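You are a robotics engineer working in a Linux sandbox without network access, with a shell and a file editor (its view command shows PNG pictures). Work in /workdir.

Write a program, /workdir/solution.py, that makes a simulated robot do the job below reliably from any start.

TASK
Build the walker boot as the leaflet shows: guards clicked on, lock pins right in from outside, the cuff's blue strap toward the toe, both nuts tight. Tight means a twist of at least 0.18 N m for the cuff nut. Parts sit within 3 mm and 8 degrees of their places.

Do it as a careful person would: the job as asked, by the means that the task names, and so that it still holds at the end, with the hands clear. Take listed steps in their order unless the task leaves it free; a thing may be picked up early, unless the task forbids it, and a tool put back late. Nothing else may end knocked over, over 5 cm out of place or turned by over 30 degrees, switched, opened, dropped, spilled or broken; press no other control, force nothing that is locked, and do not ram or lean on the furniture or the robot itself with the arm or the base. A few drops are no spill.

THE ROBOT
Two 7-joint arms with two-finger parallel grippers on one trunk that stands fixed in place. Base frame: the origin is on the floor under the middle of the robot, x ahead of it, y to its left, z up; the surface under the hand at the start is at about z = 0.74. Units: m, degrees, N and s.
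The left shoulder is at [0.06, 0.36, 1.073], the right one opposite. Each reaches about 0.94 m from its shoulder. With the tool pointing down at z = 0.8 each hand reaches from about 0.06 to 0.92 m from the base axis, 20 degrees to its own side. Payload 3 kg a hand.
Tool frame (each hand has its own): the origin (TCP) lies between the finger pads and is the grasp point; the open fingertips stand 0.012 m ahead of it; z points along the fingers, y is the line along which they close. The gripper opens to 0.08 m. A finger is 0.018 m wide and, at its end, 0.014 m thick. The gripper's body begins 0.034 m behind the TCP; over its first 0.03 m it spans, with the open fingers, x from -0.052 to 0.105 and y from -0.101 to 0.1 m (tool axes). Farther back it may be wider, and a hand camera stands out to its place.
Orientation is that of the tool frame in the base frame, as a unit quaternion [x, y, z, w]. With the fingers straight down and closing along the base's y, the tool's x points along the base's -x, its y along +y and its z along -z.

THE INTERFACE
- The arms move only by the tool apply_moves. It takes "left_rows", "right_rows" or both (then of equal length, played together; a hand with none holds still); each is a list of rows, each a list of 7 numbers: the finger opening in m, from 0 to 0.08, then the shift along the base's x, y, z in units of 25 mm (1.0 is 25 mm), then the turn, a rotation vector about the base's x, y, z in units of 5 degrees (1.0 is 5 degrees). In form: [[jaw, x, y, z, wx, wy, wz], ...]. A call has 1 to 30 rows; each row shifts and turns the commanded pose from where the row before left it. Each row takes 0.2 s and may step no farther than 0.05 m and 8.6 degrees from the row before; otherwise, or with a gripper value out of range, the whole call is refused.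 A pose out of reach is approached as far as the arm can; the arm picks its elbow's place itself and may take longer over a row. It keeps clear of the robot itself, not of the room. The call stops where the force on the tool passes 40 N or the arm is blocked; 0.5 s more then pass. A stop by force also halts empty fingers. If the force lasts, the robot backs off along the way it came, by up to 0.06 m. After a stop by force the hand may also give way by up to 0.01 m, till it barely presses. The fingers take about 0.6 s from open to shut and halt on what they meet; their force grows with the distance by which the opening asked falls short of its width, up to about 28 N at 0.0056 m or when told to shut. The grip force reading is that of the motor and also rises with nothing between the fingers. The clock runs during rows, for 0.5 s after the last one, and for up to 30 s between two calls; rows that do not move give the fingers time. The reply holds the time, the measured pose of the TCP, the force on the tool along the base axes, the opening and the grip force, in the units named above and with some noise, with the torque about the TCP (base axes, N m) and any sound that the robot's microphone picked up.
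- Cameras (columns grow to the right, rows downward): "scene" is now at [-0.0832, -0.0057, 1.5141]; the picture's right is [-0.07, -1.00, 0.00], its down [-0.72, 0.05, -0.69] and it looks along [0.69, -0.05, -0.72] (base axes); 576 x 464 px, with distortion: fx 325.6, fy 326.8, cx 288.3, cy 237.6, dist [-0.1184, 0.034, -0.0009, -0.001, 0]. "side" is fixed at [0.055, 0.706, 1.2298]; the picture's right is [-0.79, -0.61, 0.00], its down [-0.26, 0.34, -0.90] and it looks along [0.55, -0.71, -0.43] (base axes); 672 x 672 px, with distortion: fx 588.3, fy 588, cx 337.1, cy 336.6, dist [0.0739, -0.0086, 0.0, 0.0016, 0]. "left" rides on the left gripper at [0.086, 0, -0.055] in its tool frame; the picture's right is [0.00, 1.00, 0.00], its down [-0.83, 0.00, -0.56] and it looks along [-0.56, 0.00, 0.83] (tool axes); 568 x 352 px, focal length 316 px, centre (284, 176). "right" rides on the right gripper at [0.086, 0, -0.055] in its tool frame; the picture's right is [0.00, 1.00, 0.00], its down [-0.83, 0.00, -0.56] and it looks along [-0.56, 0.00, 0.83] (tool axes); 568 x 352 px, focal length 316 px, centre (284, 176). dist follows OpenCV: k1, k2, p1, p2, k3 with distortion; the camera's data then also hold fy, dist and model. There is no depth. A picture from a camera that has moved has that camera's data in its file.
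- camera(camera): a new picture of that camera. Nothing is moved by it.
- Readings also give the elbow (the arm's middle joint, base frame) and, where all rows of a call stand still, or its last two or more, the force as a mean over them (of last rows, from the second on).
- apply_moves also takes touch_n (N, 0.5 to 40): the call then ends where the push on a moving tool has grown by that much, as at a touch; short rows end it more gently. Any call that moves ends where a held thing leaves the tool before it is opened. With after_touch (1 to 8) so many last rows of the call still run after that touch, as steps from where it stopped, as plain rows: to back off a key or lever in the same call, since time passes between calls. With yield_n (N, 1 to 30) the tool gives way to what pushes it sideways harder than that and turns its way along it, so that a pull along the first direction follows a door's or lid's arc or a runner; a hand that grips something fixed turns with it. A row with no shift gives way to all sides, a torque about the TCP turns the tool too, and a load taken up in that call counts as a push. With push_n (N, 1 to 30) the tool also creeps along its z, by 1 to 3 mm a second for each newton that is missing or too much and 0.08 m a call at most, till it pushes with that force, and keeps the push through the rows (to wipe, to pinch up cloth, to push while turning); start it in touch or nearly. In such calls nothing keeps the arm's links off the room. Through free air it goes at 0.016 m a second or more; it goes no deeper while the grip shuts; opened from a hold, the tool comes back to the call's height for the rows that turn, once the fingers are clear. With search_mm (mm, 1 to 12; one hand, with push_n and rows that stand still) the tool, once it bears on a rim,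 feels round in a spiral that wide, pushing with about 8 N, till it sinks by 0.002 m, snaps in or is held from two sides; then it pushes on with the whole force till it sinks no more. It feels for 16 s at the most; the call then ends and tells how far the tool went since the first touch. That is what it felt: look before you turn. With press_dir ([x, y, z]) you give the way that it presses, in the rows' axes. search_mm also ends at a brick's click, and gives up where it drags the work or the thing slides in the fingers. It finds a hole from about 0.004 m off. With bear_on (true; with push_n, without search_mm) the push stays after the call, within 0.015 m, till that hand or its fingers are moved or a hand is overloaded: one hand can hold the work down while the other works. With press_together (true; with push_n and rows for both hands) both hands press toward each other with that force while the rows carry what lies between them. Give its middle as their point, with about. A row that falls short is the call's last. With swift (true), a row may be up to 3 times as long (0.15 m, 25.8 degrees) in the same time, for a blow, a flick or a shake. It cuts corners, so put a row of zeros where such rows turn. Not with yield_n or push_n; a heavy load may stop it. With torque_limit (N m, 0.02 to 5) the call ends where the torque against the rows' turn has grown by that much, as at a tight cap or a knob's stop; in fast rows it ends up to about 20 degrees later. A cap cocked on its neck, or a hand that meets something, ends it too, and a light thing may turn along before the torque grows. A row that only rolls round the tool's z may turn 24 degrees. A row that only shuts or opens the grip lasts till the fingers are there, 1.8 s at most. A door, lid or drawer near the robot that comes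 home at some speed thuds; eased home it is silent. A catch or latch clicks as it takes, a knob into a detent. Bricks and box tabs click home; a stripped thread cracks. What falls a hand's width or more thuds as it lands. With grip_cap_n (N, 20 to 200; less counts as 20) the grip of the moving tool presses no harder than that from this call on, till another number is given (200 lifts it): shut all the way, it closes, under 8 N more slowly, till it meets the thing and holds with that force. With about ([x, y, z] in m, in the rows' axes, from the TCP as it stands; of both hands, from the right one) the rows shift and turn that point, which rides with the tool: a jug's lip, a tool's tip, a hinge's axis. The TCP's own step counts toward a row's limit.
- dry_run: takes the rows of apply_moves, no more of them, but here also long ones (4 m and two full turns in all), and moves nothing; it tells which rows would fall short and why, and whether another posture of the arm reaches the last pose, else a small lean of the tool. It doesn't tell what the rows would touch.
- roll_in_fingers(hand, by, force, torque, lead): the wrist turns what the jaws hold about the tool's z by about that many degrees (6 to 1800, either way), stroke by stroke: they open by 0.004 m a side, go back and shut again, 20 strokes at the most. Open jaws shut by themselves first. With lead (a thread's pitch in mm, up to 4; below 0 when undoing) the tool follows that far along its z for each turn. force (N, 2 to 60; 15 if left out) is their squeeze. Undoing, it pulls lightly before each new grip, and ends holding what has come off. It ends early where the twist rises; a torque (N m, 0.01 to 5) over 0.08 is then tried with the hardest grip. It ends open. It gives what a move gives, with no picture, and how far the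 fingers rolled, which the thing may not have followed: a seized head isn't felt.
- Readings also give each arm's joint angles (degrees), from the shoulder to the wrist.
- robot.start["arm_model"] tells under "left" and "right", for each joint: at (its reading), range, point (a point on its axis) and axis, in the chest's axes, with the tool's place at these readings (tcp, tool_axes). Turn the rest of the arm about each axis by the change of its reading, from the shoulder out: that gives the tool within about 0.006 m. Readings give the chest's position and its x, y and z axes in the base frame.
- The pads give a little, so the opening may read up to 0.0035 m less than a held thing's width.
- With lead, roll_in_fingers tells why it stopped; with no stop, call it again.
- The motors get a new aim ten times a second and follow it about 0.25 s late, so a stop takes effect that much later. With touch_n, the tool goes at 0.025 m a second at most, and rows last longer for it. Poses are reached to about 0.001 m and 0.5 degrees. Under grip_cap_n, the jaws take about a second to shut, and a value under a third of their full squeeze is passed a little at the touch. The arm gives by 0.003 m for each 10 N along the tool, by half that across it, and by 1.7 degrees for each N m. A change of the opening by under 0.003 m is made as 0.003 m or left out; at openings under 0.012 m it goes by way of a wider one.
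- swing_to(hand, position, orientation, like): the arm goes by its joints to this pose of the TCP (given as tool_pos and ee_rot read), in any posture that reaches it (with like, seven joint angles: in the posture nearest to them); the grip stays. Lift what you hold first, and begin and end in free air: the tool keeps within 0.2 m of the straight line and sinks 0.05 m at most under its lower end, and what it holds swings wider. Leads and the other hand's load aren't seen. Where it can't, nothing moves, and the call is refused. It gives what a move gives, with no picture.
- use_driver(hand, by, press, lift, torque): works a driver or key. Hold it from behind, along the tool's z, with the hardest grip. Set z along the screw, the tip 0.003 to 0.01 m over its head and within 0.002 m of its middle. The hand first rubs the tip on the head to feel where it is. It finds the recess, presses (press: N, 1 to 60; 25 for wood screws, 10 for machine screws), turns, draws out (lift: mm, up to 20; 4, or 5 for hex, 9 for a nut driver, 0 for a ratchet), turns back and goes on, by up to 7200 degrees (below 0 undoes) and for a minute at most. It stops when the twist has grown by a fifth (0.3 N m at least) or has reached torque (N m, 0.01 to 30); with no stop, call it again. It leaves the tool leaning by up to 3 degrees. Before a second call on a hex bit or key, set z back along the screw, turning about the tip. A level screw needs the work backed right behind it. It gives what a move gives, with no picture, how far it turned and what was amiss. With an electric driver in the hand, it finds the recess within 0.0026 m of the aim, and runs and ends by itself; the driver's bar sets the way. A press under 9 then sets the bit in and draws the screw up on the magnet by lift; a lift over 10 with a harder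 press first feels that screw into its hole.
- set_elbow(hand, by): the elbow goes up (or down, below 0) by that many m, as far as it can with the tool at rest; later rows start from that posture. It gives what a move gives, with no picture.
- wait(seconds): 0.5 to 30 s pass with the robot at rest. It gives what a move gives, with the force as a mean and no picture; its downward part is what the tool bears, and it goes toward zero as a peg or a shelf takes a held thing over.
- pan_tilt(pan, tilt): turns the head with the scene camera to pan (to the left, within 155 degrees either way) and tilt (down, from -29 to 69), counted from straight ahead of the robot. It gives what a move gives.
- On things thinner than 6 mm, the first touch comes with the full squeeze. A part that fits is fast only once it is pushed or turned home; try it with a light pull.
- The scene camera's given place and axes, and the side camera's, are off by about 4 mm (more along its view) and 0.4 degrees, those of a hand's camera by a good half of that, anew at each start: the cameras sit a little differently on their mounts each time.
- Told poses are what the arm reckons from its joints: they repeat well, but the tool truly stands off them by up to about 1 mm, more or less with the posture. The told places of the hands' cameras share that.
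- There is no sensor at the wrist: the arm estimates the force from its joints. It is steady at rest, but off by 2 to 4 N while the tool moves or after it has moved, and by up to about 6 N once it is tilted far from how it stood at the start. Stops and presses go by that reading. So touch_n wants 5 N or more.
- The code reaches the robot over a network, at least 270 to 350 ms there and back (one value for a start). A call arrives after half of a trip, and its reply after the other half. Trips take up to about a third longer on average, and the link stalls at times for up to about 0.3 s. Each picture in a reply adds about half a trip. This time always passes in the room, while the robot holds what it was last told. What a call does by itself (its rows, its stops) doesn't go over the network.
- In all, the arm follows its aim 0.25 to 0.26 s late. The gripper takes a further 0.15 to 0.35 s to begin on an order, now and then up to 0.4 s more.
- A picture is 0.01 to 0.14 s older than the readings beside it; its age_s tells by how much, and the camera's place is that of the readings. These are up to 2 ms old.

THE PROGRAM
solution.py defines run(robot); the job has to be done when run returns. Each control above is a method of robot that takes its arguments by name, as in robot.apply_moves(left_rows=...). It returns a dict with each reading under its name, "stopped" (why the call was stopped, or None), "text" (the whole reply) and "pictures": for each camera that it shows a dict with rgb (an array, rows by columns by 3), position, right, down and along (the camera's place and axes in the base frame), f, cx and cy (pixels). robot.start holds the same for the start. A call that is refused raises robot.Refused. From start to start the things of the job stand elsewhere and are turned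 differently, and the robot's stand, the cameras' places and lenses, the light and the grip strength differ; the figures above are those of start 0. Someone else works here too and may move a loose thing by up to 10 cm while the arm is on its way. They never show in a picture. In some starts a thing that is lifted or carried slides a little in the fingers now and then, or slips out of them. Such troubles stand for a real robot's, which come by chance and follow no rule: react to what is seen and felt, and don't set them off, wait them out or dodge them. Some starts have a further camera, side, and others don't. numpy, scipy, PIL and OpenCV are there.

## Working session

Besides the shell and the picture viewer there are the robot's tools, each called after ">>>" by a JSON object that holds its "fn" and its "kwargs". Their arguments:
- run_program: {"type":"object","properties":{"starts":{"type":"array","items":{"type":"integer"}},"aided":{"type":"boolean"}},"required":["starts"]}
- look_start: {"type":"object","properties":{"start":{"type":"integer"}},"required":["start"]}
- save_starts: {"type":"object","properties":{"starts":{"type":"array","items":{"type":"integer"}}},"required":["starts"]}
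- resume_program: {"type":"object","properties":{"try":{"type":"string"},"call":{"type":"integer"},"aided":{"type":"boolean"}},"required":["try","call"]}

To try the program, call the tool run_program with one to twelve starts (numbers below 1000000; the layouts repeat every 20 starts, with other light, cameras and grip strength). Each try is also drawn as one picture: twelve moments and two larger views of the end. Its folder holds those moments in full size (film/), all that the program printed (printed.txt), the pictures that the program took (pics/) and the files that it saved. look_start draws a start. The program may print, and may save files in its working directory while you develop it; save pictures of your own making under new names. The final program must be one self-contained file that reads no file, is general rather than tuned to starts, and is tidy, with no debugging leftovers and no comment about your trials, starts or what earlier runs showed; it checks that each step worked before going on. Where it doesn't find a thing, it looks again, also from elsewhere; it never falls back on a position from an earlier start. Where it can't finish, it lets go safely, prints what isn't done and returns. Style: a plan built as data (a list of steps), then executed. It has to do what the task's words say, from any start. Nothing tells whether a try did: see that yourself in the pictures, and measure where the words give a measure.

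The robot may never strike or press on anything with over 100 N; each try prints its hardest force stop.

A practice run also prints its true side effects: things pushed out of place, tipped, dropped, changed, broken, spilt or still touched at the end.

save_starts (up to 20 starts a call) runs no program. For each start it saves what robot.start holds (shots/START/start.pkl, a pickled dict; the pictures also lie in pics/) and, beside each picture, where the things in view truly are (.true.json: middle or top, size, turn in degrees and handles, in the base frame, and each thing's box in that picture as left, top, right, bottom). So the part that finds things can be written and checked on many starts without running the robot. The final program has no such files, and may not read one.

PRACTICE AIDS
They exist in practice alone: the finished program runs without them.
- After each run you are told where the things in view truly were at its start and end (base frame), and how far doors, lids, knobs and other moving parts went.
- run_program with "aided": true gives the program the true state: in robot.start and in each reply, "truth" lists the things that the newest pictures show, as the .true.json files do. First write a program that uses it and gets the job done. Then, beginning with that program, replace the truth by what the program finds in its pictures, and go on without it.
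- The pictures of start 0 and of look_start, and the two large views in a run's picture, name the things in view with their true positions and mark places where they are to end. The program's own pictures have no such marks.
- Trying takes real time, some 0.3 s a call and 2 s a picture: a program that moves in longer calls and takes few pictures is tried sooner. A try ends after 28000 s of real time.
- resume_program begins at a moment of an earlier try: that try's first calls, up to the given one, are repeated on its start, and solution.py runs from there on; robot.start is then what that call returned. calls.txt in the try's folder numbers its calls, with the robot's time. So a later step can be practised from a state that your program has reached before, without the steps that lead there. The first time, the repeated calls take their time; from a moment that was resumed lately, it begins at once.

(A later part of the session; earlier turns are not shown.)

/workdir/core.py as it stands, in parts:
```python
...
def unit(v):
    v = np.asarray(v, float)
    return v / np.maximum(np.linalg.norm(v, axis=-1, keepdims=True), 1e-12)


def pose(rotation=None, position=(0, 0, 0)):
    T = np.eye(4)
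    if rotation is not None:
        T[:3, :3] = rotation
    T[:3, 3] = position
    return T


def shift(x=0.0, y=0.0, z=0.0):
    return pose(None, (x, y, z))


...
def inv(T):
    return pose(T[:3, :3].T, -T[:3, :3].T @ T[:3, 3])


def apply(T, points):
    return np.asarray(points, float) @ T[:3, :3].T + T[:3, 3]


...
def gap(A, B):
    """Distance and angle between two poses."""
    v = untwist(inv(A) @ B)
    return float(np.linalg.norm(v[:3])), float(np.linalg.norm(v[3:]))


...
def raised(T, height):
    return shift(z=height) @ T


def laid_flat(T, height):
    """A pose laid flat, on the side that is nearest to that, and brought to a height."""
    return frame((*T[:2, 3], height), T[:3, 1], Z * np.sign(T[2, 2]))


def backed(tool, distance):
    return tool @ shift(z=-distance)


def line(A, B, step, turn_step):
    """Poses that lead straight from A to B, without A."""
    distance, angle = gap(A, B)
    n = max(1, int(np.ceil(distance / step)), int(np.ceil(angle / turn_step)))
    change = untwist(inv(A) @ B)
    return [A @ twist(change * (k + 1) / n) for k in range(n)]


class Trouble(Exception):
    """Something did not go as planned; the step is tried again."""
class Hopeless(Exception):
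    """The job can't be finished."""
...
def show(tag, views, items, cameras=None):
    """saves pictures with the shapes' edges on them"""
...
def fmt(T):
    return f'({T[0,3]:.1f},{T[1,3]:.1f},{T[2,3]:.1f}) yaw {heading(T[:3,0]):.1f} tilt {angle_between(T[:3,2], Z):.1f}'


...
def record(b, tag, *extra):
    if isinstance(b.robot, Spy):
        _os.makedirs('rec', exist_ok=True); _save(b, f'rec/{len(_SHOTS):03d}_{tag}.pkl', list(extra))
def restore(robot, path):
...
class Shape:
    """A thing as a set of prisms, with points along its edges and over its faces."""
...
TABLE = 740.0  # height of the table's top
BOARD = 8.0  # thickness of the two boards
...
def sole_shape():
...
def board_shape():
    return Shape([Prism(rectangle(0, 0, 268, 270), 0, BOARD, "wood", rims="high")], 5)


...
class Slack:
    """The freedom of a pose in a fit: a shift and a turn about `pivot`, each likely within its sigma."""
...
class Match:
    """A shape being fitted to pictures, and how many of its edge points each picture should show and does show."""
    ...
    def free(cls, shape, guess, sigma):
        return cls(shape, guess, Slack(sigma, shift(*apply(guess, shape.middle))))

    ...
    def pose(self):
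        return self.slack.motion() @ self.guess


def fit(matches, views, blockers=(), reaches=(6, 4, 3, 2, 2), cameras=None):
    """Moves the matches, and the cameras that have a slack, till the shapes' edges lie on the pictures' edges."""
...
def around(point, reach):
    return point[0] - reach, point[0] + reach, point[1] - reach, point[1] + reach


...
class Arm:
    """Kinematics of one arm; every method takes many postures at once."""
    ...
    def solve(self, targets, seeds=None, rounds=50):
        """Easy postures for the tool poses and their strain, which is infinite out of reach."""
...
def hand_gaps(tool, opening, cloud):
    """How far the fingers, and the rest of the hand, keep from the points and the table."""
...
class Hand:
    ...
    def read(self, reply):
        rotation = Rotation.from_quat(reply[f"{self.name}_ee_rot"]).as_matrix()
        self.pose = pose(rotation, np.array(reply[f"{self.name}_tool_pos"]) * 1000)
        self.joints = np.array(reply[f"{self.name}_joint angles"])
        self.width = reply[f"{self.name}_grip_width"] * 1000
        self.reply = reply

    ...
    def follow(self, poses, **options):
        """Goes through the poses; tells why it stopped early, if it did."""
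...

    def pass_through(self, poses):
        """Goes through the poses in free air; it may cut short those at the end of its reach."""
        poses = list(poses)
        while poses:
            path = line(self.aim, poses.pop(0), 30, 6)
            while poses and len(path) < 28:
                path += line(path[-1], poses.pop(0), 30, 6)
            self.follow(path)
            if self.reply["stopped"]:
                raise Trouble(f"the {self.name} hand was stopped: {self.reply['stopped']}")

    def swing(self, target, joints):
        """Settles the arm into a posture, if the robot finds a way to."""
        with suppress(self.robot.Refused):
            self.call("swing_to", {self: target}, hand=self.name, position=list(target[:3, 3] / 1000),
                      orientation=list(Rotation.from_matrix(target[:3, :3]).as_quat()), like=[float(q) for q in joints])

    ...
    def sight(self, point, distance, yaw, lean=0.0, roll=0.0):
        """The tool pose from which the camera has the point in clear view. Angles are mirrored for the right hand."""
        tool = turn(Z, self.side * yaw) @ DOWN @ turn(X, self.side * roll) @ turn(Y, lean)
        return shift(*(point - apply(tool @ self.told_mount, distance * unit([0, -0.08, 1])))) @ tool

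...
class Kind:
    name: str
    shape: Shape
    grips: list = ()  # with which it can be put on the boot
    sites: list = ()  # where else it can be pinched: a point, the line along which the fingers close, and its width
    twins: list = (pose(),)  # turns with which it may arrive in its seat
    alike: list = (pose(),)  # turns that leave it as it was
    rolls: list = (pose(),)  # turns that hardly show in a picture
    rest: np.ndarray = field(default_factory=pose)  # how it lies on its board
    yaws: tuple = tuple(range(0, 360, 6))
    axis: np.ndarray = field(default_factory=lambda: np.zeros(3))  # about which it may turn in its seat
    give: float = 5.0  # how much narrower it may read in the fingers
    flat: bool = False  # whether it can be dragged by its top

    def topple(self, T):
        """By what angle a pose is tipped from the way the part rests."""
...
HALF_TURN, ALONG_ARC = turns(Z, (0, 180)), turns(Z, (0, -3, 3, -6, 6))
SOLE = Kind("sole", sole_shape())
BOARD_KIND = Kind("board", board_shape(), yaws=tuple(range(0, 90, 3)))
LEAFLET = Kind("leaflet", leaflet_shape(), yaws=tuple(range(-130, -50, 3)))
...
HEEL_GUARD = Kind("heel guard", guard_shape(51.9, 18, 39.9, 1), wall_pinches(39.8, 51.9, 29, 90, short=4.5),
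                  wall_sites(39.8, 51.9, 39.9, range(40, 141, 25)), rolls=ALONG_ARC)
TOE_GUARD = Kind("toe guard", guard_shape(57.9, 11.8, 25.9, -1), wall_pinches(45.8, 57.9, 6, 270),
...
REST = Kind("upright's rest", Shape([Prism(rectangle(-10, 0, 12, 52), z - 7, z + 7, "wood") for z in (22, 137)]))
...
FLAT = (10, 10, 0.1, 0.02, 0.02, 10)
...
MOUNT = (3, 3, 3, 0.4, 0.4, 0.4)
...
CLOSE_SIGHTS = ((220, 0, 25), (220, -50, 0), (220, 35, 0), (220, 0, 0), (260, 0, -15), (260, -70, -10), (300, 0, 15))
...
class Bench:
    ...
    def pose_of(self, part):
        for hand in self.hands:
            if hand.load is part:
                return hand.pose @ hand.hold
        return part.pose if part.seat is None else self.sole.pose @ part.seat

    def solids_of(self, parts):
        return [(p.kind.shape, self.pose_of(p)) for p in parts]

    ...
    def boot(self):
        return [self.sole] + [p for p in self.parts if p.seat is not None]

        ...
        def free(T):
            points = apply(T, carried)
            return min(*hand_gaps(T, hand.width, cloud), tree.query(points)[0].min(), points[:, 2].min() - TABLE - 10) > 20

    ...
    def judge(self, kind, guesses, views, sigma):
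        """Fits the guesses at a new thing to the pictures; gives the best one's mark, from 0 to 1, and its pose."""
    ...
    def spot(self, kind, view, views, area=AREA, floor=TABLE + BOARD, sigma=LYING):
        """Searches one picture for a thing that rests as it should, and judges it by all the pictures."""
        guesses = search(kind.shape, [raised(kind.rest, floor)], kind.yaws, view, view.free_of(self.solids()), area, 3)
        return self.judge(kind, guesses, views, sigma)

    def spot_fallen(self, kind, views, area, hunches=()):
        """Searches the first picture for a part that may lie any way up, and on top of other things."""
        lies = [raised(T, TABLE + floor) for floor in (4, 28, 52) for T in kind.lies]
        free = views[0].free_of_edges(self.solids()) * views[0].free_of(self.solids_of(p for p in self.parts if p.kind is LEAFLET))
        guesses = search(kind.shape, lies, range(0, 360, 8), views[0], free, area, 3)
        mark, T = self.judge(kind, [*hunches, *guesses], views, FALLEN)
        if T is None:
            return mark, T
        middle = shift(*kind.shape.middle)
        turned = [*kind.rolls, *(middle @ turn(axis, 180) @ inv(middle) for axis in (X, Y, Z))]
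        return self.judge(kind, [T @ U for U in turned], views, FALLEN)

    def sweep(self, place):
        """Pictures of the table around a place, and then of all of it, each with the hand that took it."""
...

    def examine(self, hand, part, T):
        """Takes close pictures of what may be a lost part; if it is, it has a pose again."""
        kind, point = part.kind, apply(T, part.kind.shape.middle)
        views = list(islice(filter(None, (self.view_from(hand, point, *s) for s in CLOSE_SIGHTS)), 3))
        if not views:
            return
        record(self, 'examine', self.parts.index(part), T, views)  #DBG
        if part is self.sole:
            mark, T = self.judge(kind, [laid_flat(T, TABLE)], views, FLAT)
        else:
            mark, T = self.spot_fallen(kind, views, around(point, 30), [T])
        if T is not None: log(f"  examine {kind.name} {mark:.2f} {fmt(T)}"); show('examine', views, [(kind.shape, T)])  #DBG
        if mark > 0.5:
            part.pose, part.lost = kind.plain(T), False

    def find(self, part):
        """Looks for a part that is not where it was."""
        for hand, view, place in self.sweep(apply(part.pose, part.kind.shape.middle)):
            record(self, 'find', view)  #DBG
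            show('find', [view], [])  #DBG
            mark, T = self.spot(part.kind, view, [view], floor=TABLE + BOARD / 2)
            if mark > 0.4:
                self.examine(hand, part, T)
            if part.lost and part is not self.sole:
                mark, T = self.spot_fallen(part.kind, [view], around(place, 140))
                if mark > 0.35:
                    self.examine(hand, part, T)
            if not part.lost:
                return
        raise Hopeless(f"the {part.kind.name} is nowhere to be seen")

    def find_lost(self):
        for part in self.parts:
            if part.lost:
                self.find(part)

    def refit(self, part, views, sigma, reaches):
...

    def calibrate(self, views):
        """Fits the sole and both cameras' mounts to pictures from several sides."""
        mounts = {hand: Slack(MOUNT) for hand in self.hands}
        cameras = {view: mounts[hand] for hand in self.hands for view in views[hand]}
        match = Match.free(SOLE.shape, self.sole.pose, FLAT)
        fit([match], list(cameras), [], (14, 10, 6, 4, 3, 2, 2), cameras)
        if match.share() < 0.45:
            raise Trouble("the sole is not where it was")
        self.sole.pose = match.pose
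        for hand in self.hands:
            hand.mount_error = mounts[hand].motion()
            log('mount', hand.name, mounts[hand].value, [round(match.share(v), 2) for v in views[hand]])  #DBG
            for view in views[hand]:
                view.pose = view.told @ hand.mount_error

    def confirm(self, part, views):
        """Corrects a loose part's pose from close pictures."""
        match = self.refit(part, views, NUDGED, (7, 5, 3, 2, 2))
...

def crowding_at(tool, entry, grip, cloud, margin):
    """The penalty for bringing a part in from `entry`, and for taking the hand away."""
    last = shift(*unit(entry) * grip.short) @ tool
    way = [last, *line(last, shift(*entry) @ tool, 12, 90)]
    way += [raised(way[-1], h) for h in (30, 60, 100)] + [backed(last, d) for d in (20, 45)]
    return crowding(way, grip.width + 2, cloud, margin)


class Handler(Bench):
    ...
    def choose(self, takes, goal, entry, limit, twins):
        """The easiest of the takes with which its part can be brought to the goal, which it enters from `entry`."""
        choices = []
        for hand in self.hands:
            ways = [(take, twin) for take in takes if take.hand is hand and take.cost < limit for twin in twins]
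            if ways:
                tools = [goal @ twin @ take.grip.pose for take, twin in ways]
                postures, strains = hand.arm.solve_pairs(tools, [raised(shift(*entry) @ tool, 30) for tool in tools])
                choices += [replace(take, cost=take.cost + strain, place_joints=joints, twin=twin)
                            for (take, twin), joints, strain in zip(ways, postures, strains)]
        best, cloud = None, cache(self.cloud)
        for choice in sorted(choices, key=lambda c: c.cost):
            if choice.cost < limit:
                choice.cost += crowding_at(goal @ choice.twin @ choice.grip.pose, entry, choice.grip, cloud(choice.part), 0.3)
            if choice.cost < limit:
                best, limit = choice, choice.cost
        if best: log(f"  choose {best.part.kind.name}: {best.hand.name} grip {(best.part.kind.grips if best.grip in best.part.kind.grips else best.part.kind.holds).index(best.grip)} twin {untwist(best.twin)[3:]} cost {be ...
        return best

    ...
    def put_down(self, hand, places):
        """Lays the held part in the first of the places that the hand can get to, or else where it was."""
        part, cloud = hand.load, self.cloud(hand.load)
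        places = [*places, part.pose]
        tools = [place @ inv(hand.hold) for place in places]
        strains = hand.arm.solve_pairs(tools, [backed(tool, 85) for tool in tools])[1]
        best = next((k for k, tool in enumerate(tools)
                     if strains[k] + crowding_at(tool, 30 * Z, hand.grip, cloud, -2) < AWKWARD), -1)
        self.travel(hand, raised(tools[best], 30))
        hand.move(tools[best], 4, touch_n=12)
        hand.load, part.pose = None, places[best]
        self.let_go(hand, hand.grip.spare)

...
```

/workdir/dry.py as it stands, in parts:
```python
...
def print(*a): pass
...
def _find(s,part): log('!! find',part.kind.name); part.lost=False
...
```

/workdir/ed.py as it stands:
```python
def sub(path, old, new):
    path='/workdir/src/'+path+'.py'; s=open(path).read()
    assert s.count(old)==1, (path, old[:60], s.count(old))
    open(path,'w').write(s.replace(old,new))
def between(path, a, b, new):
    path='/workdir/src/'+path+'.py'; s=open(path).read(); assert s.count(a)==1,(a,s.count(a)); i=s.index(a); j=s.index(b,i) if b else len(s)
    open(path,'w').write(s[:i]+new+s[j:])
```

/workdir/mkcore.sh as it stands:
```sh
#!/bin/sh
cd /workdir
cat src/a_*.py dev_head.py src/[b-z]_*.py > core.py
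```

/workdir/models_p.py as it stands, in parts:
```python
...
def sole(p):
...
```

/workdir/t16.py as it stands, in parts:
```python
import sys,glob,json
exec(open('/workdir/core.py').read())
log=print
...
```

```bash
cd /workdir && export OMP_NUM_THREADS=1 OPENBLAS_NUM_THREADS=1 && grep -h "^mount" runs/03[0-9]*/o.txt | sed 's/.*\] \[//; s/\]//; s/,//g' | awk '{s=0; for(i=1;i<=NF;i++) s+=$i; printf "%.2f\n", s/NF}' | sort | head -4 | tr '\n' ' '; python3 - <<'E'
from ed import *
between('f_hand','    def pass_through(self','    def swing(self','''    def pass_through(self, poses):
        """Goes through the poses in free air; at either end of the arm's reach, the rest of the way is shifted a little."""
        path = [T for A, B in zip([self.aim, *poses], poses) for T in line(A, B, 30, 6)]
        for _ in range(4):
            stop = self.follow(path)
            if not stop:
                return
            if self.reply["stopped"]:
                break
            relief = 8 * unit((self.arm.points[1] - self.pose[:3, 3]) * [1, 1, 0]) * np.sign(Arm.REST[3] - self.joints[3])
            reached = int(np.argmin([sum(gap(self.pose, T)) for T in path]))
            path = [shift(*relief) @ T for T in path[reached:]]
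        raise Trouble(f"the {self.name} hand was stopped: {stop}")

''')
sub('i_handle','''[raised(shift(*entry) @ tool, 30) for tool in tools])
''','''[raised(shift(*entry) @ tool, 30) for tool in tools])
                strains[np.isinf(hand.arm.solve([withdrawn(tool) for tool in tools], postures, 20)[1])] = np.inf
''')
sub('i_handle','''def crowding_at(''','''def withdrawn(tool):
    """Where a hand gets to when it backs off from a pose and rises over the boot."""
    tool = backed(tool, 85)
    return raised(tool, max(0.0, TABLE + 250 - tool[2, 3]))


def crowding_at(''')
sub('i_handle','[backed(tool, 85) for tool in tools])[1]','[withdrawn(tool) for tool in tools])[1]')
import glob,re
for f in glob.glob('src/*.py'):
    s=open(f).read(); t=s.replace('kind.rolls','kind.doubts').replace('rolls=ALONG_ARC','doubts=ALONG_ARC').replace('@ roll, ','@ doubt, ').replace('for roll in part.kind.doubts','for doubt in part.kind.doubts').replace('for roll in kind.doubts','for doubt in kind.doubts')
    if t!=s: open(f,'w').write(t)
sub('g_parts','    rolls: list = (pose(),)  # turns that hardly show in a picture','    doubts: list = (pose(),)  # small moves that a fit to pictures may miss, and so has to try')
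sub('g_parts','''SOLE = Kind("sole", sole_shape())
BOARD_KIND = Kind("board", board_shape(), yaws=tuple(range(0, 90, 3)))''','''NEARBY = [shift(x, y) for x, y in product((0, -9, 9), repeat=2)]
SOLE = Kind("sole", sole_shape(), doubts=NEARBY)
BOARD_KIND = Kind("board", board_shape(), doubts=NEARBY, yaws=tuple(range(0, 90, 3)))''')
between('h_bench','    def calibrate(self','        for hand in self.hands:\n            hand.mount_error','''    def calibrate(self, views):
        """Fits the sole and both cameras' mounts to pictures from several sides."""
        trials = []
        for doubt in SOLE.doubts:
            mounts = {hand: Slack(MOUNT) for hand in self.hands}
            cameras = {view: mounts[hand] for hand in self.hands for view in views[hand]}
            match = Match.free(SOLE.shape, self.sole.pose @ doubt, FLAT)
            fit([match], list(cameras), [], (14, 10, 6, 4, 3, 2, 2), cameras)
            trials.append((min(match.share(*views[hand]) for hand in self.hands), match, mounts))
            if trials[-1][0] > 0.75:
                break
        share, match, mounts = max(trials, key=lambda trial: trial[0])
        log('calibrate', [round(t[0], 2) for t in trials])  #DBG
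        if share < 0.55:
            raise Trouble("the sole is not where it was")
        self.sole.pose = match.pose
''')
sub('h_bench','''    def examine(self, hand, part, T):
        """Takes close pictures of what may be a lost part; if it is, it has a pose again."""
        kind, point = part.kind, apply(T, part.kind.shape.middle)
''','''    def examine(self, hand, part, kind, T):
        """Takes close pictures of what may be a lost part; if it is, it has a pose again."""
        point = apply(T, kind.shape.middle)
''')
between('h_bench','    def find(self, part):','    def find_lost','''    def find(self, part):
        """Looks for a part that is not where it was; the sole is looked for with all that is built on it."""
        kind = part.kind
        if part is self.sole:
            kind = replace(kind, shape=Shape([replace(prism, frame=inv(part.pose) @ T @ prism.frame)
                                              for shape, T in self.solids_of(self.boot()) for prism in shape.prisms]))
        for hand, view, place in self.sweep(apply(part.pose, kind.shape.middle)):
            record(self, 'find', view)  #DBG
            show('find', [view], [])  #DBG
            mark, T = self.spot(kind, view, [view], floor=TABLE + BOARD / 2)
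            if mark > 0.4:
                self.examine(hand, part, kind, T)
            if part.lost and part is not self.sole:
                mark, T = self.spot_fallen(kind, [view], around(place, 140))
                if mark > 0.35:
                    self.examine(hand, part, kind, T)
            if not part.lost:
                return
        raise Hopeless(f"the {kind.name} is nowhere to be seen")

''')
E
grep -n "rolls\|doubt" src/*.py | cut -c1-170; sh mkcore.sh; cat > t17.py <<'E'
import sys,glob,time
exec(open('/workdir/core.py').read())
def log(*a): pass
class R:
    class Refused(Exception): pass
vs=[]
for f in sorted(glob.glob('runs/039_start62/rec/*_find.pkl'))[1:7]:
    b=restore(R(),f); view,=b._extra; part=b.sole; t=time.time()
    kind = replace(SOLE, shape=Shape([replace(prism, frame=inv(part.pose) @ T @ prism.frame) for shape, T in b.solids_of(b.boot()) for prism in shape.prisms]))
    m,T=b.spot(kind,view,[view],floor=TABLE+4); print(f[-14:],round(m,2),T is not None and fmt(T),round(time.time()-t,1)); vs.append((view,T))
m,T=b.judge(kind,[laid_flat(vs[0][1],TABLE)],[v for v,_ in vs[:3]],FLAT); print(m,fmt(T))
p=apply(T,kind.shape.middle)
for h in b.hands: print([ (round(float(h.arm.solve([h.sight(p,*s)])[1][0]),1), round(min(hand_gaps(h.sight(p,*s),80,apply(T,kind.shape.cloud))))) for s in CLOSE_SIGHTS])
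E
python3 t17.py
```

```text
0.70 0.75 0.75 0.76 src/g_parts.py:22:    doubts: list = (pose(),)  # small moves that a fit to pictures may miss, and so has to try
src/g_parts.py:124:SOLE = Kind("sole", sole_shape(), doubts=NEARBY)
src/g_parts.py:125:BOARD_KIND = Kind("board", board_shape(), doubts=NEARBY, yaws=tuple(range(0, 90, 3)))
src/g_parts.py:136:                  wall_sites(39.8, 51.9, 39.9, range(40, 141, 25)), doubts=ALONG_ARC)
src/g_parts.py:138:                 wall_sites(45.8, 57.9, 25.9, range(210, 331, 30)), doubts=ALONG_ARC)
src/g_parts.py:145:            wall_sites(42, 49.9, 39.8, (50, 90, 130)) + wall_sites(44, 49.9, 31.7, (230, 270, 310)), doubts=ALONG_ARC)
src/h_bench.py:183:        turned = [*kind.doubts, *(middle @ turn(axis, 180) @ inv(middle) for axis in (X, Y, Z))]
src/h_bench.py:238:        guesses = [Match.free(part.kind.shape, part.pose @ doubt, sigma) for doubt in part.kind.doubts]
src/h_bench.py:295:        for doubt in SOLE.doubts:
src/h_bench.py:298:            match = Match.free(SOLE.shape, self.sole.pose @ doubt, FLAT)
src/h_bench.py:349:            guesses = [Match(shape, T @ doubt, Slack(HELD, pads, np.r_[fall * drop, 0, swing, 0])) for doubt in kind.doubts]
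src/h_bench.py:386:        trials = [best_fit([Match.free(shape, T @ doubt, SEATED) for doubt in part.kind.doubts], views, known, (6, 4, 3, 2, 2))
c/082_find.pkl 0.55 (462.0,67.6,739.6) yaw -112.7 tilt 0.1 0.6
c/083_find.pkl 0.51 (461.5,67.5,740.0) yaw -112.7 tilt 0.1 1.2
c/084_find.pkl 0.31 (461.6,68.1,739.1) yaw -111.2 tilt 2.1 2.0
c/085_find.pkl 0.1 (551.5,121.3,741.9) yaw 174.1 tilt 0.6 1.9
c/086_find.pkl 0.76 (461.8,67.3,740.0) yaw -112.8 tilt 0.0 1.8
c/087_find.pkl 0.0 False 0.6
0.5100013486332072 (461.8,67.5,739.8) yaw -112.6 tilt 0.0
[(0.1, 24), (0.1, 43), (0.2, 38), (0.1, 49), (0.6, 50), (0.2, 50), (0.1, 50)]
[(0.3, 24), (0.1, 33), (0.2, 50), (0.2, 49), (0.3, 50), (0.1, 50), (0.2, 50)]
```

```bash
cd /workdir && cat mkfinal.sh mkcore.sh && cat dry.py && wc -l src/*
```

```text
#!/bin/sh
# final build: no dev lines
cd /workdir
cat src/[a-z]_*.py | grep -v '#DBG' > solution.py
python3 -c "import ast;ast.parse(open('solution.py').read())"
#!/bin/sh
cd /workdir
cat src/a_*.py dev_head.py src/[b-z]_*.py > core.py
"""dry.py [layouts]: the plan with a perfect robot and no pictures"""
import sys,glob,re,time
exec(open('/workdir/core.py').read())
OUT=[]
def log(*a):
    t=' '.join(map(str,a))
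    if VERBOSE or re.search('!!|relay|poise|WARN|choose',t): OUT.append(t.strip())
print_=print
def print(*a): pass
show=record=lambda *a,**k:None
VERBOSE='-v' in sys.argv
class R:
    class Refused(Exception): pass
class V:
    def __init__(s,h): s.pose=h.pose@h.told_mount
B=None; STAT={}
def call(self,control,aims,**k):
    self.reply={'heard':'snap','stopped':None}
    if control=='roll_in_fingers': return 'twist'
    for h,aim in aims.items():
        if control=='swing_to': h.joints=np.array(k['like']); continue
        if control!='apply_moves': continue
        T=h.aim; touch='touch_n' in k; cloud=B.cloud(h.load,B.near); rows=k[h.name+'_rows']; STAT['rows']+=len(rows)
        worst=[9,9,999,99]; tree=cKDTree(cloud)
        for i,r in enumerate(rows):
            T=pose(Rotation.from_rotvec(np.array(r[4:])*5,degrees=True).as_matrix()@T[:3,:3],T[:3,3]+np.array(r[1:4])*25)
            if i%3==2 or i==len(rows)-1:
                q,s=h.arm.solve([T],h.joints,14); h.joints=q[0]
                if np.isinf(s[0]) and gap(h.arm.forward(q)[0][0],T)[0]>15: log('WARN unreachable',h.name,T[:3,3].round(),q[0].round())
                if not touch: worst=np.minimum(worst,[*hand_gaps(T,min(max(h.jaw,h.width),80),cloud),apart(h.arm.body(h.joints),h.other.arm.body(h.other.joints)),tree.query(h.arm.body(h.joints)[0][:32])[0].min()-60])
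        if worst[0]<-2 or worst[1]<2 or worst[2]<(62 if not B.handing else 3) or worst[3]<5: log('WARN gaps',h.name,np.round(worst),T[:3,3].round(),sys._getframe(3).f_code.co_name,sys._getframe(4).f_code.co_name)
        h.aim=h.pose=aim
        h.width=h.jaw if h.jaw>0 else (h.want if B.picking else h.load.kind and h.grip.width if h.load else 0)
        if k.get('touch_n',0)>20:
            back=(aim-T)*0
            h.aim=h.pose=shift(*(-np.array(rows[0][1:4])*25*(len(rows)-(8 if len(aims)==1 else 2))))@aim
Hand.call=call; Hand.look=lambda s:V(s)
Bench.confirm=lambda *a:None; Bench.measure=lambda *a:None
def inspect(s,part,views):
    part.pose=s.pose_of(part); done=getattr(part,'seen',0); part.seen=1
    part.off=np.array([8 if part.kind is PIN and not done else 0,0,0]); return True
Bench.inspect=inspect
def _find(s,part): log('!! find',part.kind.name); part.lost=False
Bench.find=_find
_pick=Handler.pick
def pick(s,c):
    s.picking=True; c.hand.want=c.grip.width; s.near=c.part; _pick(s,c); s.picking=False
Handler.pick=pick
_watch=Bench.watch
def watch(s,*a):
    r=_watch(s,*a)
    if not r: log('WARN no watch',a[0].name,a[3][0][:3,3].round(),a[0].other.joints.round())
    return r
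Bench.watch=watch
def one(f):
    global B
    B=b=restore(R(),f); b.handing=False; b.picking=False; b.near=None; t=time.time(); STAT['rows']=0; OUT.clear()
    for h in b.hands: h.reply={'text':''}
    for k,step in enumerate(PLAN):
        n=len(OUT)
        try: b.persist(step.name, lambda attempt: b.do(step, attempt))
        except Hopeless as e: log('!! HOPELESS',e)
        L=OUT[n:]; ch=[l for l in L if l.startswith('choose')]
        keep=list(dict.fromkeys(l for l in L if not l.startswith('choose') and not (l.startswith('poise') and float(l.split()[3])<2.5) or VERBOSE))
        if ch and float(re.search(r'cost (\S+)',ch[-1])[1])>3 and not VERBOSE: keep.append(ch[-1])
        OUT[n:]=[f'   {step.name}: {l}'[:150] for l in keep[:(99 if VERBOSE else 3)]]
        if not any(p.step is step for p in b.parts):
            p=next(p for p in b.parts if p.kind is step.kind and p.step is None); p.step,p.seat=step,step.seat
            for h in b.hands: h.load=None
    return f"{f} rows {STAT['rows']} t {time.time()-t:.0f}\n"+'\n'.join(OUT)
if __name__=='__main__':
    files={int(re.search(r'start(\d+)',f)[1])%20:f for f in sorted(glob.glob('/workdir/runs/0[3-9]*/state_0.pkl'))}
    want=[int(a) for a in sys.argv[1:] if a.isdigit()] or sorted(files)
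    from multiprocessing import Pool
    with Pool(2) as P:
        for r in P.imap(one,[files[w] for w in want]): print_(r.replace('/workdir/runs/','').strip(),flush=True)
   114 src/a_base.py
   168 src/b_shape.py
   103 src/c_models.py
   312 src/d_vision.py
    89 src/e_arm.py
   150 src/f_hand.py
   153 src/g_parts.py
   397 src/h_bench.py
   296 src/i_handle.py
   278 src/j_build.py
    22 src/k_plan.py
    19 src/l_run.py
  2101 total
```

```bash
cd /workdir && cat src/a_base* src/e_arm* src/f_hand*
```

```text
"""Builds the walker boot with two arms.

Lengths are in mm and angles in degrees, except in the calls to the robot.
A pose is a 4 x 4 matrix. The frame of a part is the one it has in the finished
boot: x across the boot, y toward the heel, z up.
"""
from contextlib import suppress
from dataclasses import dataclass, field, replace
from functools import cache, cached_property, partial
from itertools import islice, product

import cv2
import numpy as np
from scipy.ndimage import maximum_filter1d
from scipy.spatial import cKDTree
from scipy.spatial.transform import Rotation

X, Y, Z = np.eye(3)


# ---------------------------------------------------------------- poses

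def unit(v):
    v = np.asarray(v, float)
    return v / np.maximum(np.linalg.norm(v, axis=-1, keepdims=True), 1e-12)


def pose(rotation=None, position=(0, 0, 0)):
    T = np.eye(4)
    if rotation is not None:
        T[:3, :3] = rotation
    T[:3, 3] = position
    return T


def shift(x=0.0, y=0.0, z=0.0):
    return pose(None, (x, y, z))


def turn(axis, angle):
    return pose(Rotation.from_rotvec(unit(axis) * angle, degrees=True).as_matrix())


def frame(position, y_axis, z_axis):
    """The pose at `position` with the given z, and y as near the given one as can be."""
    z = unit(z_axis)
    x = unit(np.cross(y_axis, z))
    return pose(np.column_stack([x, np.cross(z, x), z]), position)


def inv(T):
    return pose(T[:3, :3].T, -T[:3, :3].T @ T[:3, 3])


def apply(T, points):
    return np.asarray(points, float) @ T[:3, :3].T + T[:3, 3]


def twist(v):
    """The pose of a shift v[:3] and a rotation vector v[3:]."""
    return pose(Rotation.from_rotvec(v[3:], degrees=True).as_matrix(), v[:3])


def untwist(T):
    return np.r_[T[:3, 3], Rotation.from_matrix(T[:3, :3]).as_rotvec(degrees=True)]


def gap(A, B):
    """Distance and angle between two poses."""
    v = untwist(inv(A) @ B)
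    return float(np.linalg.norm(v[:3])), float(np.linalg.norm(v[3:]))


def angle_between(a, b):
    return float(np.degrees(np.arccos(np.clip(unit(a) @ unit(b), -1, 1))))


def heading(v):
    return float(np.degrees(np.arctan2(v[1], v[0])))


def wrap(angle):
    return (angle + 180) % 360 - 180


def raised(T, height):
    return shift(z=height) @ T


def laid_flat(T, height):
    """A pose laid flat, on the side that is nearest to that, and brought to a height."""
    return frame((*T[:2, 3], height), T[:3, 1], Z * np.sign(T[2, 2]))


def backed(tool, distance):
    return tool @ shift(z=-distance)


def line(A, B, step, turn_step):
    """Poses that lead straight from A to B, without A."""
    distance, angle = gap(A, B)
    n = max(1, int(np.ceil(distance / step)), int(np.ceil(angle / turn_step)))
    change = untwist(inv(A) @ B)
    return [A @ twist(change * (k + 1) / n) for k in range(n)]


class Trouble(Exception):
    """Something did not go as planned; the step is tried again."""


class Hopeless(Exception):
    """The job can't be finished."""


# ---------------------------------------------------------------- the arms' joints

LINK_RADIUS = 72.0


def apart(a, b):
    """The gap between two arms' bodies."""
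    return (np.linalg.norm(a[0][:, None] - b[0], axis=2) - a[1][:, None] - b[1]).min()


class Arm:
    """Kinematics of one arm; every method takes many postures at once."""
    REST = np.array([0.0, 0.0, 0.0, 120.0, 0.0, 60.0, -45.0])
    STIFF = np.array([0.2, 0.5, 1.5, 0.0, 0.3, 0.2, 0.02])

    def __init__(self, model, chest):
        self.at, self.range = np.array(model["at"]), np.array(model["range"])
        self.points = apply(chest, np.array(model["point"]) * 1000)
        self.axes = unit(np.array(model["axis"]) @ chest[:3, :3].T)
        self.tool = chest @ frame(np.array(model["tcp"]) * 1000, *model["tool_axes"][1:])

    def forward(self, q):
        """The tool's poses, and a point and the axis of each joint."""
        T = np.tile(np.eye(4), (len(q), 1, 1))
        points, axes = np.zeros((len(q), 7, 3)), np.zeros((len(q), 7, 3))
        for j, (point, axis) in enumerate(zip(self.points, self.axes)):
            points[:, j], axes[:, j] = T[:, :3, :3] @ point + T[:, :3, 3], T[:, :3, :3] @ axis
            a = np.radians(q[:, j] - self.at[j])[:, None, None]
            K = np.cross(np.eye(3), axis)
            step = np.tile(np.eye(4), (len(q), 1, 1))
            step[:, :3, :3] += np.sin(a) * K + (1 - np.cos(a)) * (K @ K)
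            step[:, :3, 3] = point - step[:, :3, :3] @ point
            T = T @ step
        return T @ self.tool, points, axes

    def body(self, q):
        """Points along the arm's links and over the hand in one posture, and how thick the arm is at each."""
        (tool,), (points,), _ = self.forward(np.array([q]))
        joints = [*points[2:], apply(tool, -110 * Z)]
        links = np.vstack([np.linspace(a, b, 8) for a, b in zip(joints, joints[1:])])
        hand = apply(tool, hand_shape(80, True).skin[::25])
        return np.vstack([links, hand]), np.repeat([LINK_RADIUS, 0], [len(links), len(hand)])

    def arc(self, start, end, count):
        """Points from start to end that keep their distance from the shoulder."""
        shoulder = self.points[1] * [1, 1, 0]
        ends = [(np.hypot(*p[:2]), np.arctan2(p[1], p[0]), p[2]) for p in (start - shoulder, end - shoulder)]
        radius, angle, z = np.linspace(*ends, count).T
        return shoulder + np.column_stack([radius * np.cos(angle), radius * np.sin(angle), z])

    def strain(self, q):
        """How awkward postures are, and the slope of that."""
        low = np.maximum(0, 1 - (q - self.range[:, 0]) / 30)
        high = np.maximum(0, 1 - (self.range[:, 1] - q) / 30)
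        off = (q - self.REST) / 60
        stretch = np.maximum(0, 62 - q[:, 3]) / 20
        value = (self.STIFF * off ** 2 + 3 * (low ** 2 + high ** 2)).sum(1) + 6 * stretch ** 2
        return value, 2 * self.STIFF * off / 60 + 6 * (high - low) / 30

    def solve(self, targets, seeds=None, rounds=50):
        """Easy postures for the tool poses and their strain, which is infinite out of reach."""
        targets = np.asarray(targets)
        if seeds is None:
            tries = [self.solve(targets, self.REST + [0, 0, 0, 0, 0, 0, roll], rounds) for roll in (-90, 90)]
            better = tries[0][1] <= tries[1][1]
            return np.where(better[:, None], tries[0][0], tries[1][0]), np.minimum(tries[0][1], tries[1][1])
        q = np.array(np.broadcast_to(seeds, (len(targets), 7)))
        for k in range(rounds + 1):
            T, points, axes = self.forward(q)
            miss = np.hstack([(targets[:, :3, 3] - T[:, :3, 3]) / 300,
                              Rotation.from_matrix(targets[:, :3, :3] @ T[:, :3, :3].transpose(0, 2, 1)).as_rotvec()])
            if k == rounds:
                break
            J = np.concatenate([np.cross(axes, T[:, None, :3, 3] - points) / 300, axes], 2).transpose(0, 2, 1)
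            back = J.transpose(0, 2, 1) @ np.linalg.inv(J @ J.transpose(0, 2, 1) + 0.002 * np.eye(6))
            ease = -np.radians(150 * self.strain(q)[1])[..., None] * (k < rounds - 6)
            step = np.degrees(back @ (miss[..., None] - J @ ease) + ease)[..., 0]
            step /= np.maximum(1, np.abs(step).max(1, keepdims=True) / 20)
            q = np.clip(q + step, self.range[:, 0] + 5, self.range[:, 1] - 5)
        reached = (np.linalg.norm(miss, axis=1) < 0.004) & (q[:, 3] > 36)
        return q, np.where(reached, self.strain(q)[0], np.inf)

    def solve_pairs(self, targets, others):
        """Postures for the other poses, reached by way of the targets, and the greater strain of each pair."""
        joints, strains = self.solve(targets)
        joints, more = self.solve(others, joints, 20)
        return joints, np.maximum(strains, more)


# ---------------------------------------------------------------- the hands

DOWN = turn(Y, 180)  # fingers down, camera toward the robot
ALOFT = shift(z=2 * TABLE)  # a pose in which the table plays no part
HAND_BOXES = np.array([  # opposite corners in the tool frame; the last two are the camera's rod and the camera
    [[-23, -103, -60], [23, 103, -34]], [[-32, -103, -110], [32, 103, -60]], [[-53, -17, -82], [-20, 17, -45]],
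    [[-50, -50, -290], [50, 50, -107]], [[-75, -75, -152], [0, 75, -110]],
    [[25, -8, -102], [80, 8, -62]], [[72, -17, -85], [111, 17, -48]]], float)
HAND_CORNERS = np.array([np.where(high, box[1], box[0]) for box in HAND_BOXES for high in np.ndindex(2, 2, 2)])
TIP, PAD, FINGER = 12.0, 9.0, 14.4  # a fingertip's lead on the tool's origin, half its width, and its thickness


def hand_gaps(tool, opening, cloud):
    """How far the fingers, and the rest of the hand, keep from the points and the table."""
    p = apply(inv(tool), cloud)
    p = p[(np.abs(p - [20, 0, -140]) < [140, 150, 200]).all(1)]
    outside = np.maximum(0, np.maximum(HAND_BOXES[:, 0] - p[:, None], p[:, None] - HAND_BOXES[:, 1]))
    body = min(np.sqrt((outside ** 2).sum(2).min(initial=2500)), apply(tool, HAND_CORNERS)[:, 2].min() - TABLE)
    x, y, z = np.abs(p[:, 0]), np.abs(p[:, 1]) - opening / 2, p[:, 2]
    faces = [x - np.interp(z, [-34, -6], [11, PAD]), y - np.interp(z, [-24, -6], [26, FINGER]), -y, z - TIP, -34 - z]
    tips = tool[2, 3] + tool[2, 2] * TIP - np.abs(tool[2, :2]) @ [PAD, opening / 2 + FINGER] - TABLE
    return np.max(faces, 0).min(initial=min(50, tips)), body


def crowding(tools, opening, cloud, margin=-1.0):
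    """A penalty for how close a hand comes to things in these poses; infinite if it would touch."""
    least = 18.0
    for tool in tools:
        fingers, body = hand_gaps(tool, opening, cloud)
        if min(fingers, body - 5) < margin:
            return np.inf
        least = min(least, body)
    return (18 - least) / 10


@cache
def hand_shape(opening, whole):
    """The fingers, or the whole hand, as something that hides things from a camera."""
    profile = np.array([[-1, TIP + 1.5], [-1, -36], [28, -36], [28, -23], [16, -4], [16, TIP + 1.5]])
    fingers = [Prism(profile + [opening / 2, 0], -PAD - 2, PAD + 2, "", turn(Z, a) @ ALONG_X) for a in (0, 180)]
    boxes = [Prism(rectangle(*box.mean(0)[:2], *(box[1] - box[0])[:2]), *box[:, 2]) for box in HAND_BOXES]
    return Shape(fingers + (boxes if whole else []), 6)


class Hand:
    """One arm with its gripper and camera. `aim` is the pose it was last told to take."""

    def __init__(self, robot, name, side):
        self.robot, self.name, self.side = robot, name, side
        start = robot.start
        chest = frame(np.array(start["chest position"]) * 1000, *start["chest axes"][1:])
        self.arm = Arm(start["arm_model"][name], chest)
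        self.parked = shift(400, side * 520, TABLE + 370) @ DOWN
        self.parked_body = self.arm.body(self.arm.solve([self.parked])[0][0])
        self.read(start)
        self.aim, self.jaw = self.pose, 80.0
        self.told_mount = inv(self.pose) @ camera_pose(start["pictures"][name])
        self.mount_error, self.white, self.other = pose(), None, None
        self.load = self.grip = self.hold = None  # the part it holds, how, and the part's pose in the tool frame
        self.way_out = None  # the shift that would take that part out of its seat

    def read(self, reply):
        rotation = Rotation.from_quat(reply[f"{self.name}_ee_rot"]).as_matrix()
        self.pose = pose(rotation, np.array(reply[f"{self.name}_tool_pos"]) * 1000)
        self.joints = np.array(reply[f"{self.name}_joint angles"])
        self.width = reply[f"{self.name}_grip_width"] * 1000
        self.reply = reply

    def call(self, control, aims, **arguments):
        """Runs one of the robot's moves, which leaves hands at `aims`; tells why it stopped early, if it did."""
        reply = getattr(self.robot, control)(**arguments)
        stop = reply["stopped"] or next((text for key, text in reply.items() if "out of reach" in key), None)
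        for hand in (self, self.other):
            hand.read(reply)
        for hand, aim in aims.items():
            straight = aim is not None and gap(aim, hand.pose)[1] < 1
            hand.aim = aim if aim is not None and not stop else pose((aim if straight else hand.pose)[:3, :3], hand.pose[:3, 3])
        logcall(self, control, aims, arguments, reply, stop)  #DBG
        for hand in (self, self.other):
            left_it = hand in aims and "left the tool" in (stop or "")
            if hand.load and hand.jaw == 0 and (left_it or hand.width < min(3, hand.grip.width / 3)):
                part, hand.load, hand.way_out = hand.load, None, None
                part.pose, part.lost = hand.pose @ hand.hold, True
                raise Trouble(f"the {part.kind.name} slipped out of the fingers")
        return stop

    def rows(self, poses):
        rows = []
        for last, T in zip([self.aim, *poses], poses):
            spin = Rotation.from_matrix(T[:3, :3] @ last[:3, :3].T).as_rotvec(degrees=True)
            rows.append([float(v) for v in (self.jaw / 1000, *(T - last)[:3, 3] / 25, *spin / 5)])
        return {f"{self.name}_rows": rows}

    def follow(self, poses, **options):
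        """Goes through the poses; tells why it stopped early, if it did."""
        for k in range(0, len(poses), 30):
            some = poses[k:k + 30]
            stop = self.call("apply_moves", {self: some[-1]}, **self.rows(some), **options)
            if stop:
                return stop
        return None

    def move(self, target, step=20.0, **options):
        return self.follow(line(self.aim, target, step, 5), **options)

    def go(self, target, step=20.0):
        """A straight move through free air."""
        stop = self.move(target, step)
        if stop:
            raise Trouble(f"the {self.name} hand was stopped: {stop}")

    def pass_through(self, poses):
        """Goes through the poses in free air; at either end of the arm's reach, the rest of the way is shifted a little."""
        path = [T for A, B in zip([self.aim, *poses], poses) for T in line(A, B, 30, 6)]
        for _ in range(4):
            stop = self.follow(path)
            if not stop:
                return
            if self.reply["stopped"]:
                break
            relief = 8 * unit((self.arm.points[1] - self.pose[:3, 3]) * [1, 1, 0]) * np.sign(Arm.REST[3] - self.joints[3])
            reached = int(np.argmin([sum(gap(self.pose, T)) for T in path]))
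            path = [shift(*relief) @ T for T in path[reached:]]
        raise Trouble(f"the {self.name} hand was stopped: {stop}")

    def swing(self, target, joints):
        """Settles the arm into a posture, if the robot finds a way to."""
        with suppress(self.robot.Refused):
            self.call("swing_to", {self: target}, hand=self.name, position=list(target[:3, 3] / 1000),
                      orientation=list(Rotation.from_matrix(target[:3, :3]).as_quat()), like=[float(q) for q in joints])

    def set_jaw(self, opening):
        self.jaw = float(np.clip(opening, 0, 80))
        self.follow([self.aim] * 4)

    def shape(self):
        """The whole hand as a solid."""
        return hand_shape(round(self.width), True), self.pose

    def sight(self, point, distance, yaw, lean=0.0, roll=0.0):
        """The tool pose from which the camera has the point in clear view. Angles are mirrored for the right hand."""
        tool = turn(Z, self.side * yaw) @ DOWN @ turn(X, self.side * roll) @ turn(Y, lean)
        return shift(*(point - apply(tool @ self.told_mount, distance * unit([0, -0.08, 1])))) @ tool

    def look(self):
        view = View(self.robot.camera(camera=self.name)["pictures"][self.name], self.white)
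        view.pose = view.told @ self.mount_error
        self.pose = view.told @ inv(self.told_mount)
        view.hands = [(hand_shape(round(self.width), False), self.pose), self.other.shape()]
        return view
```

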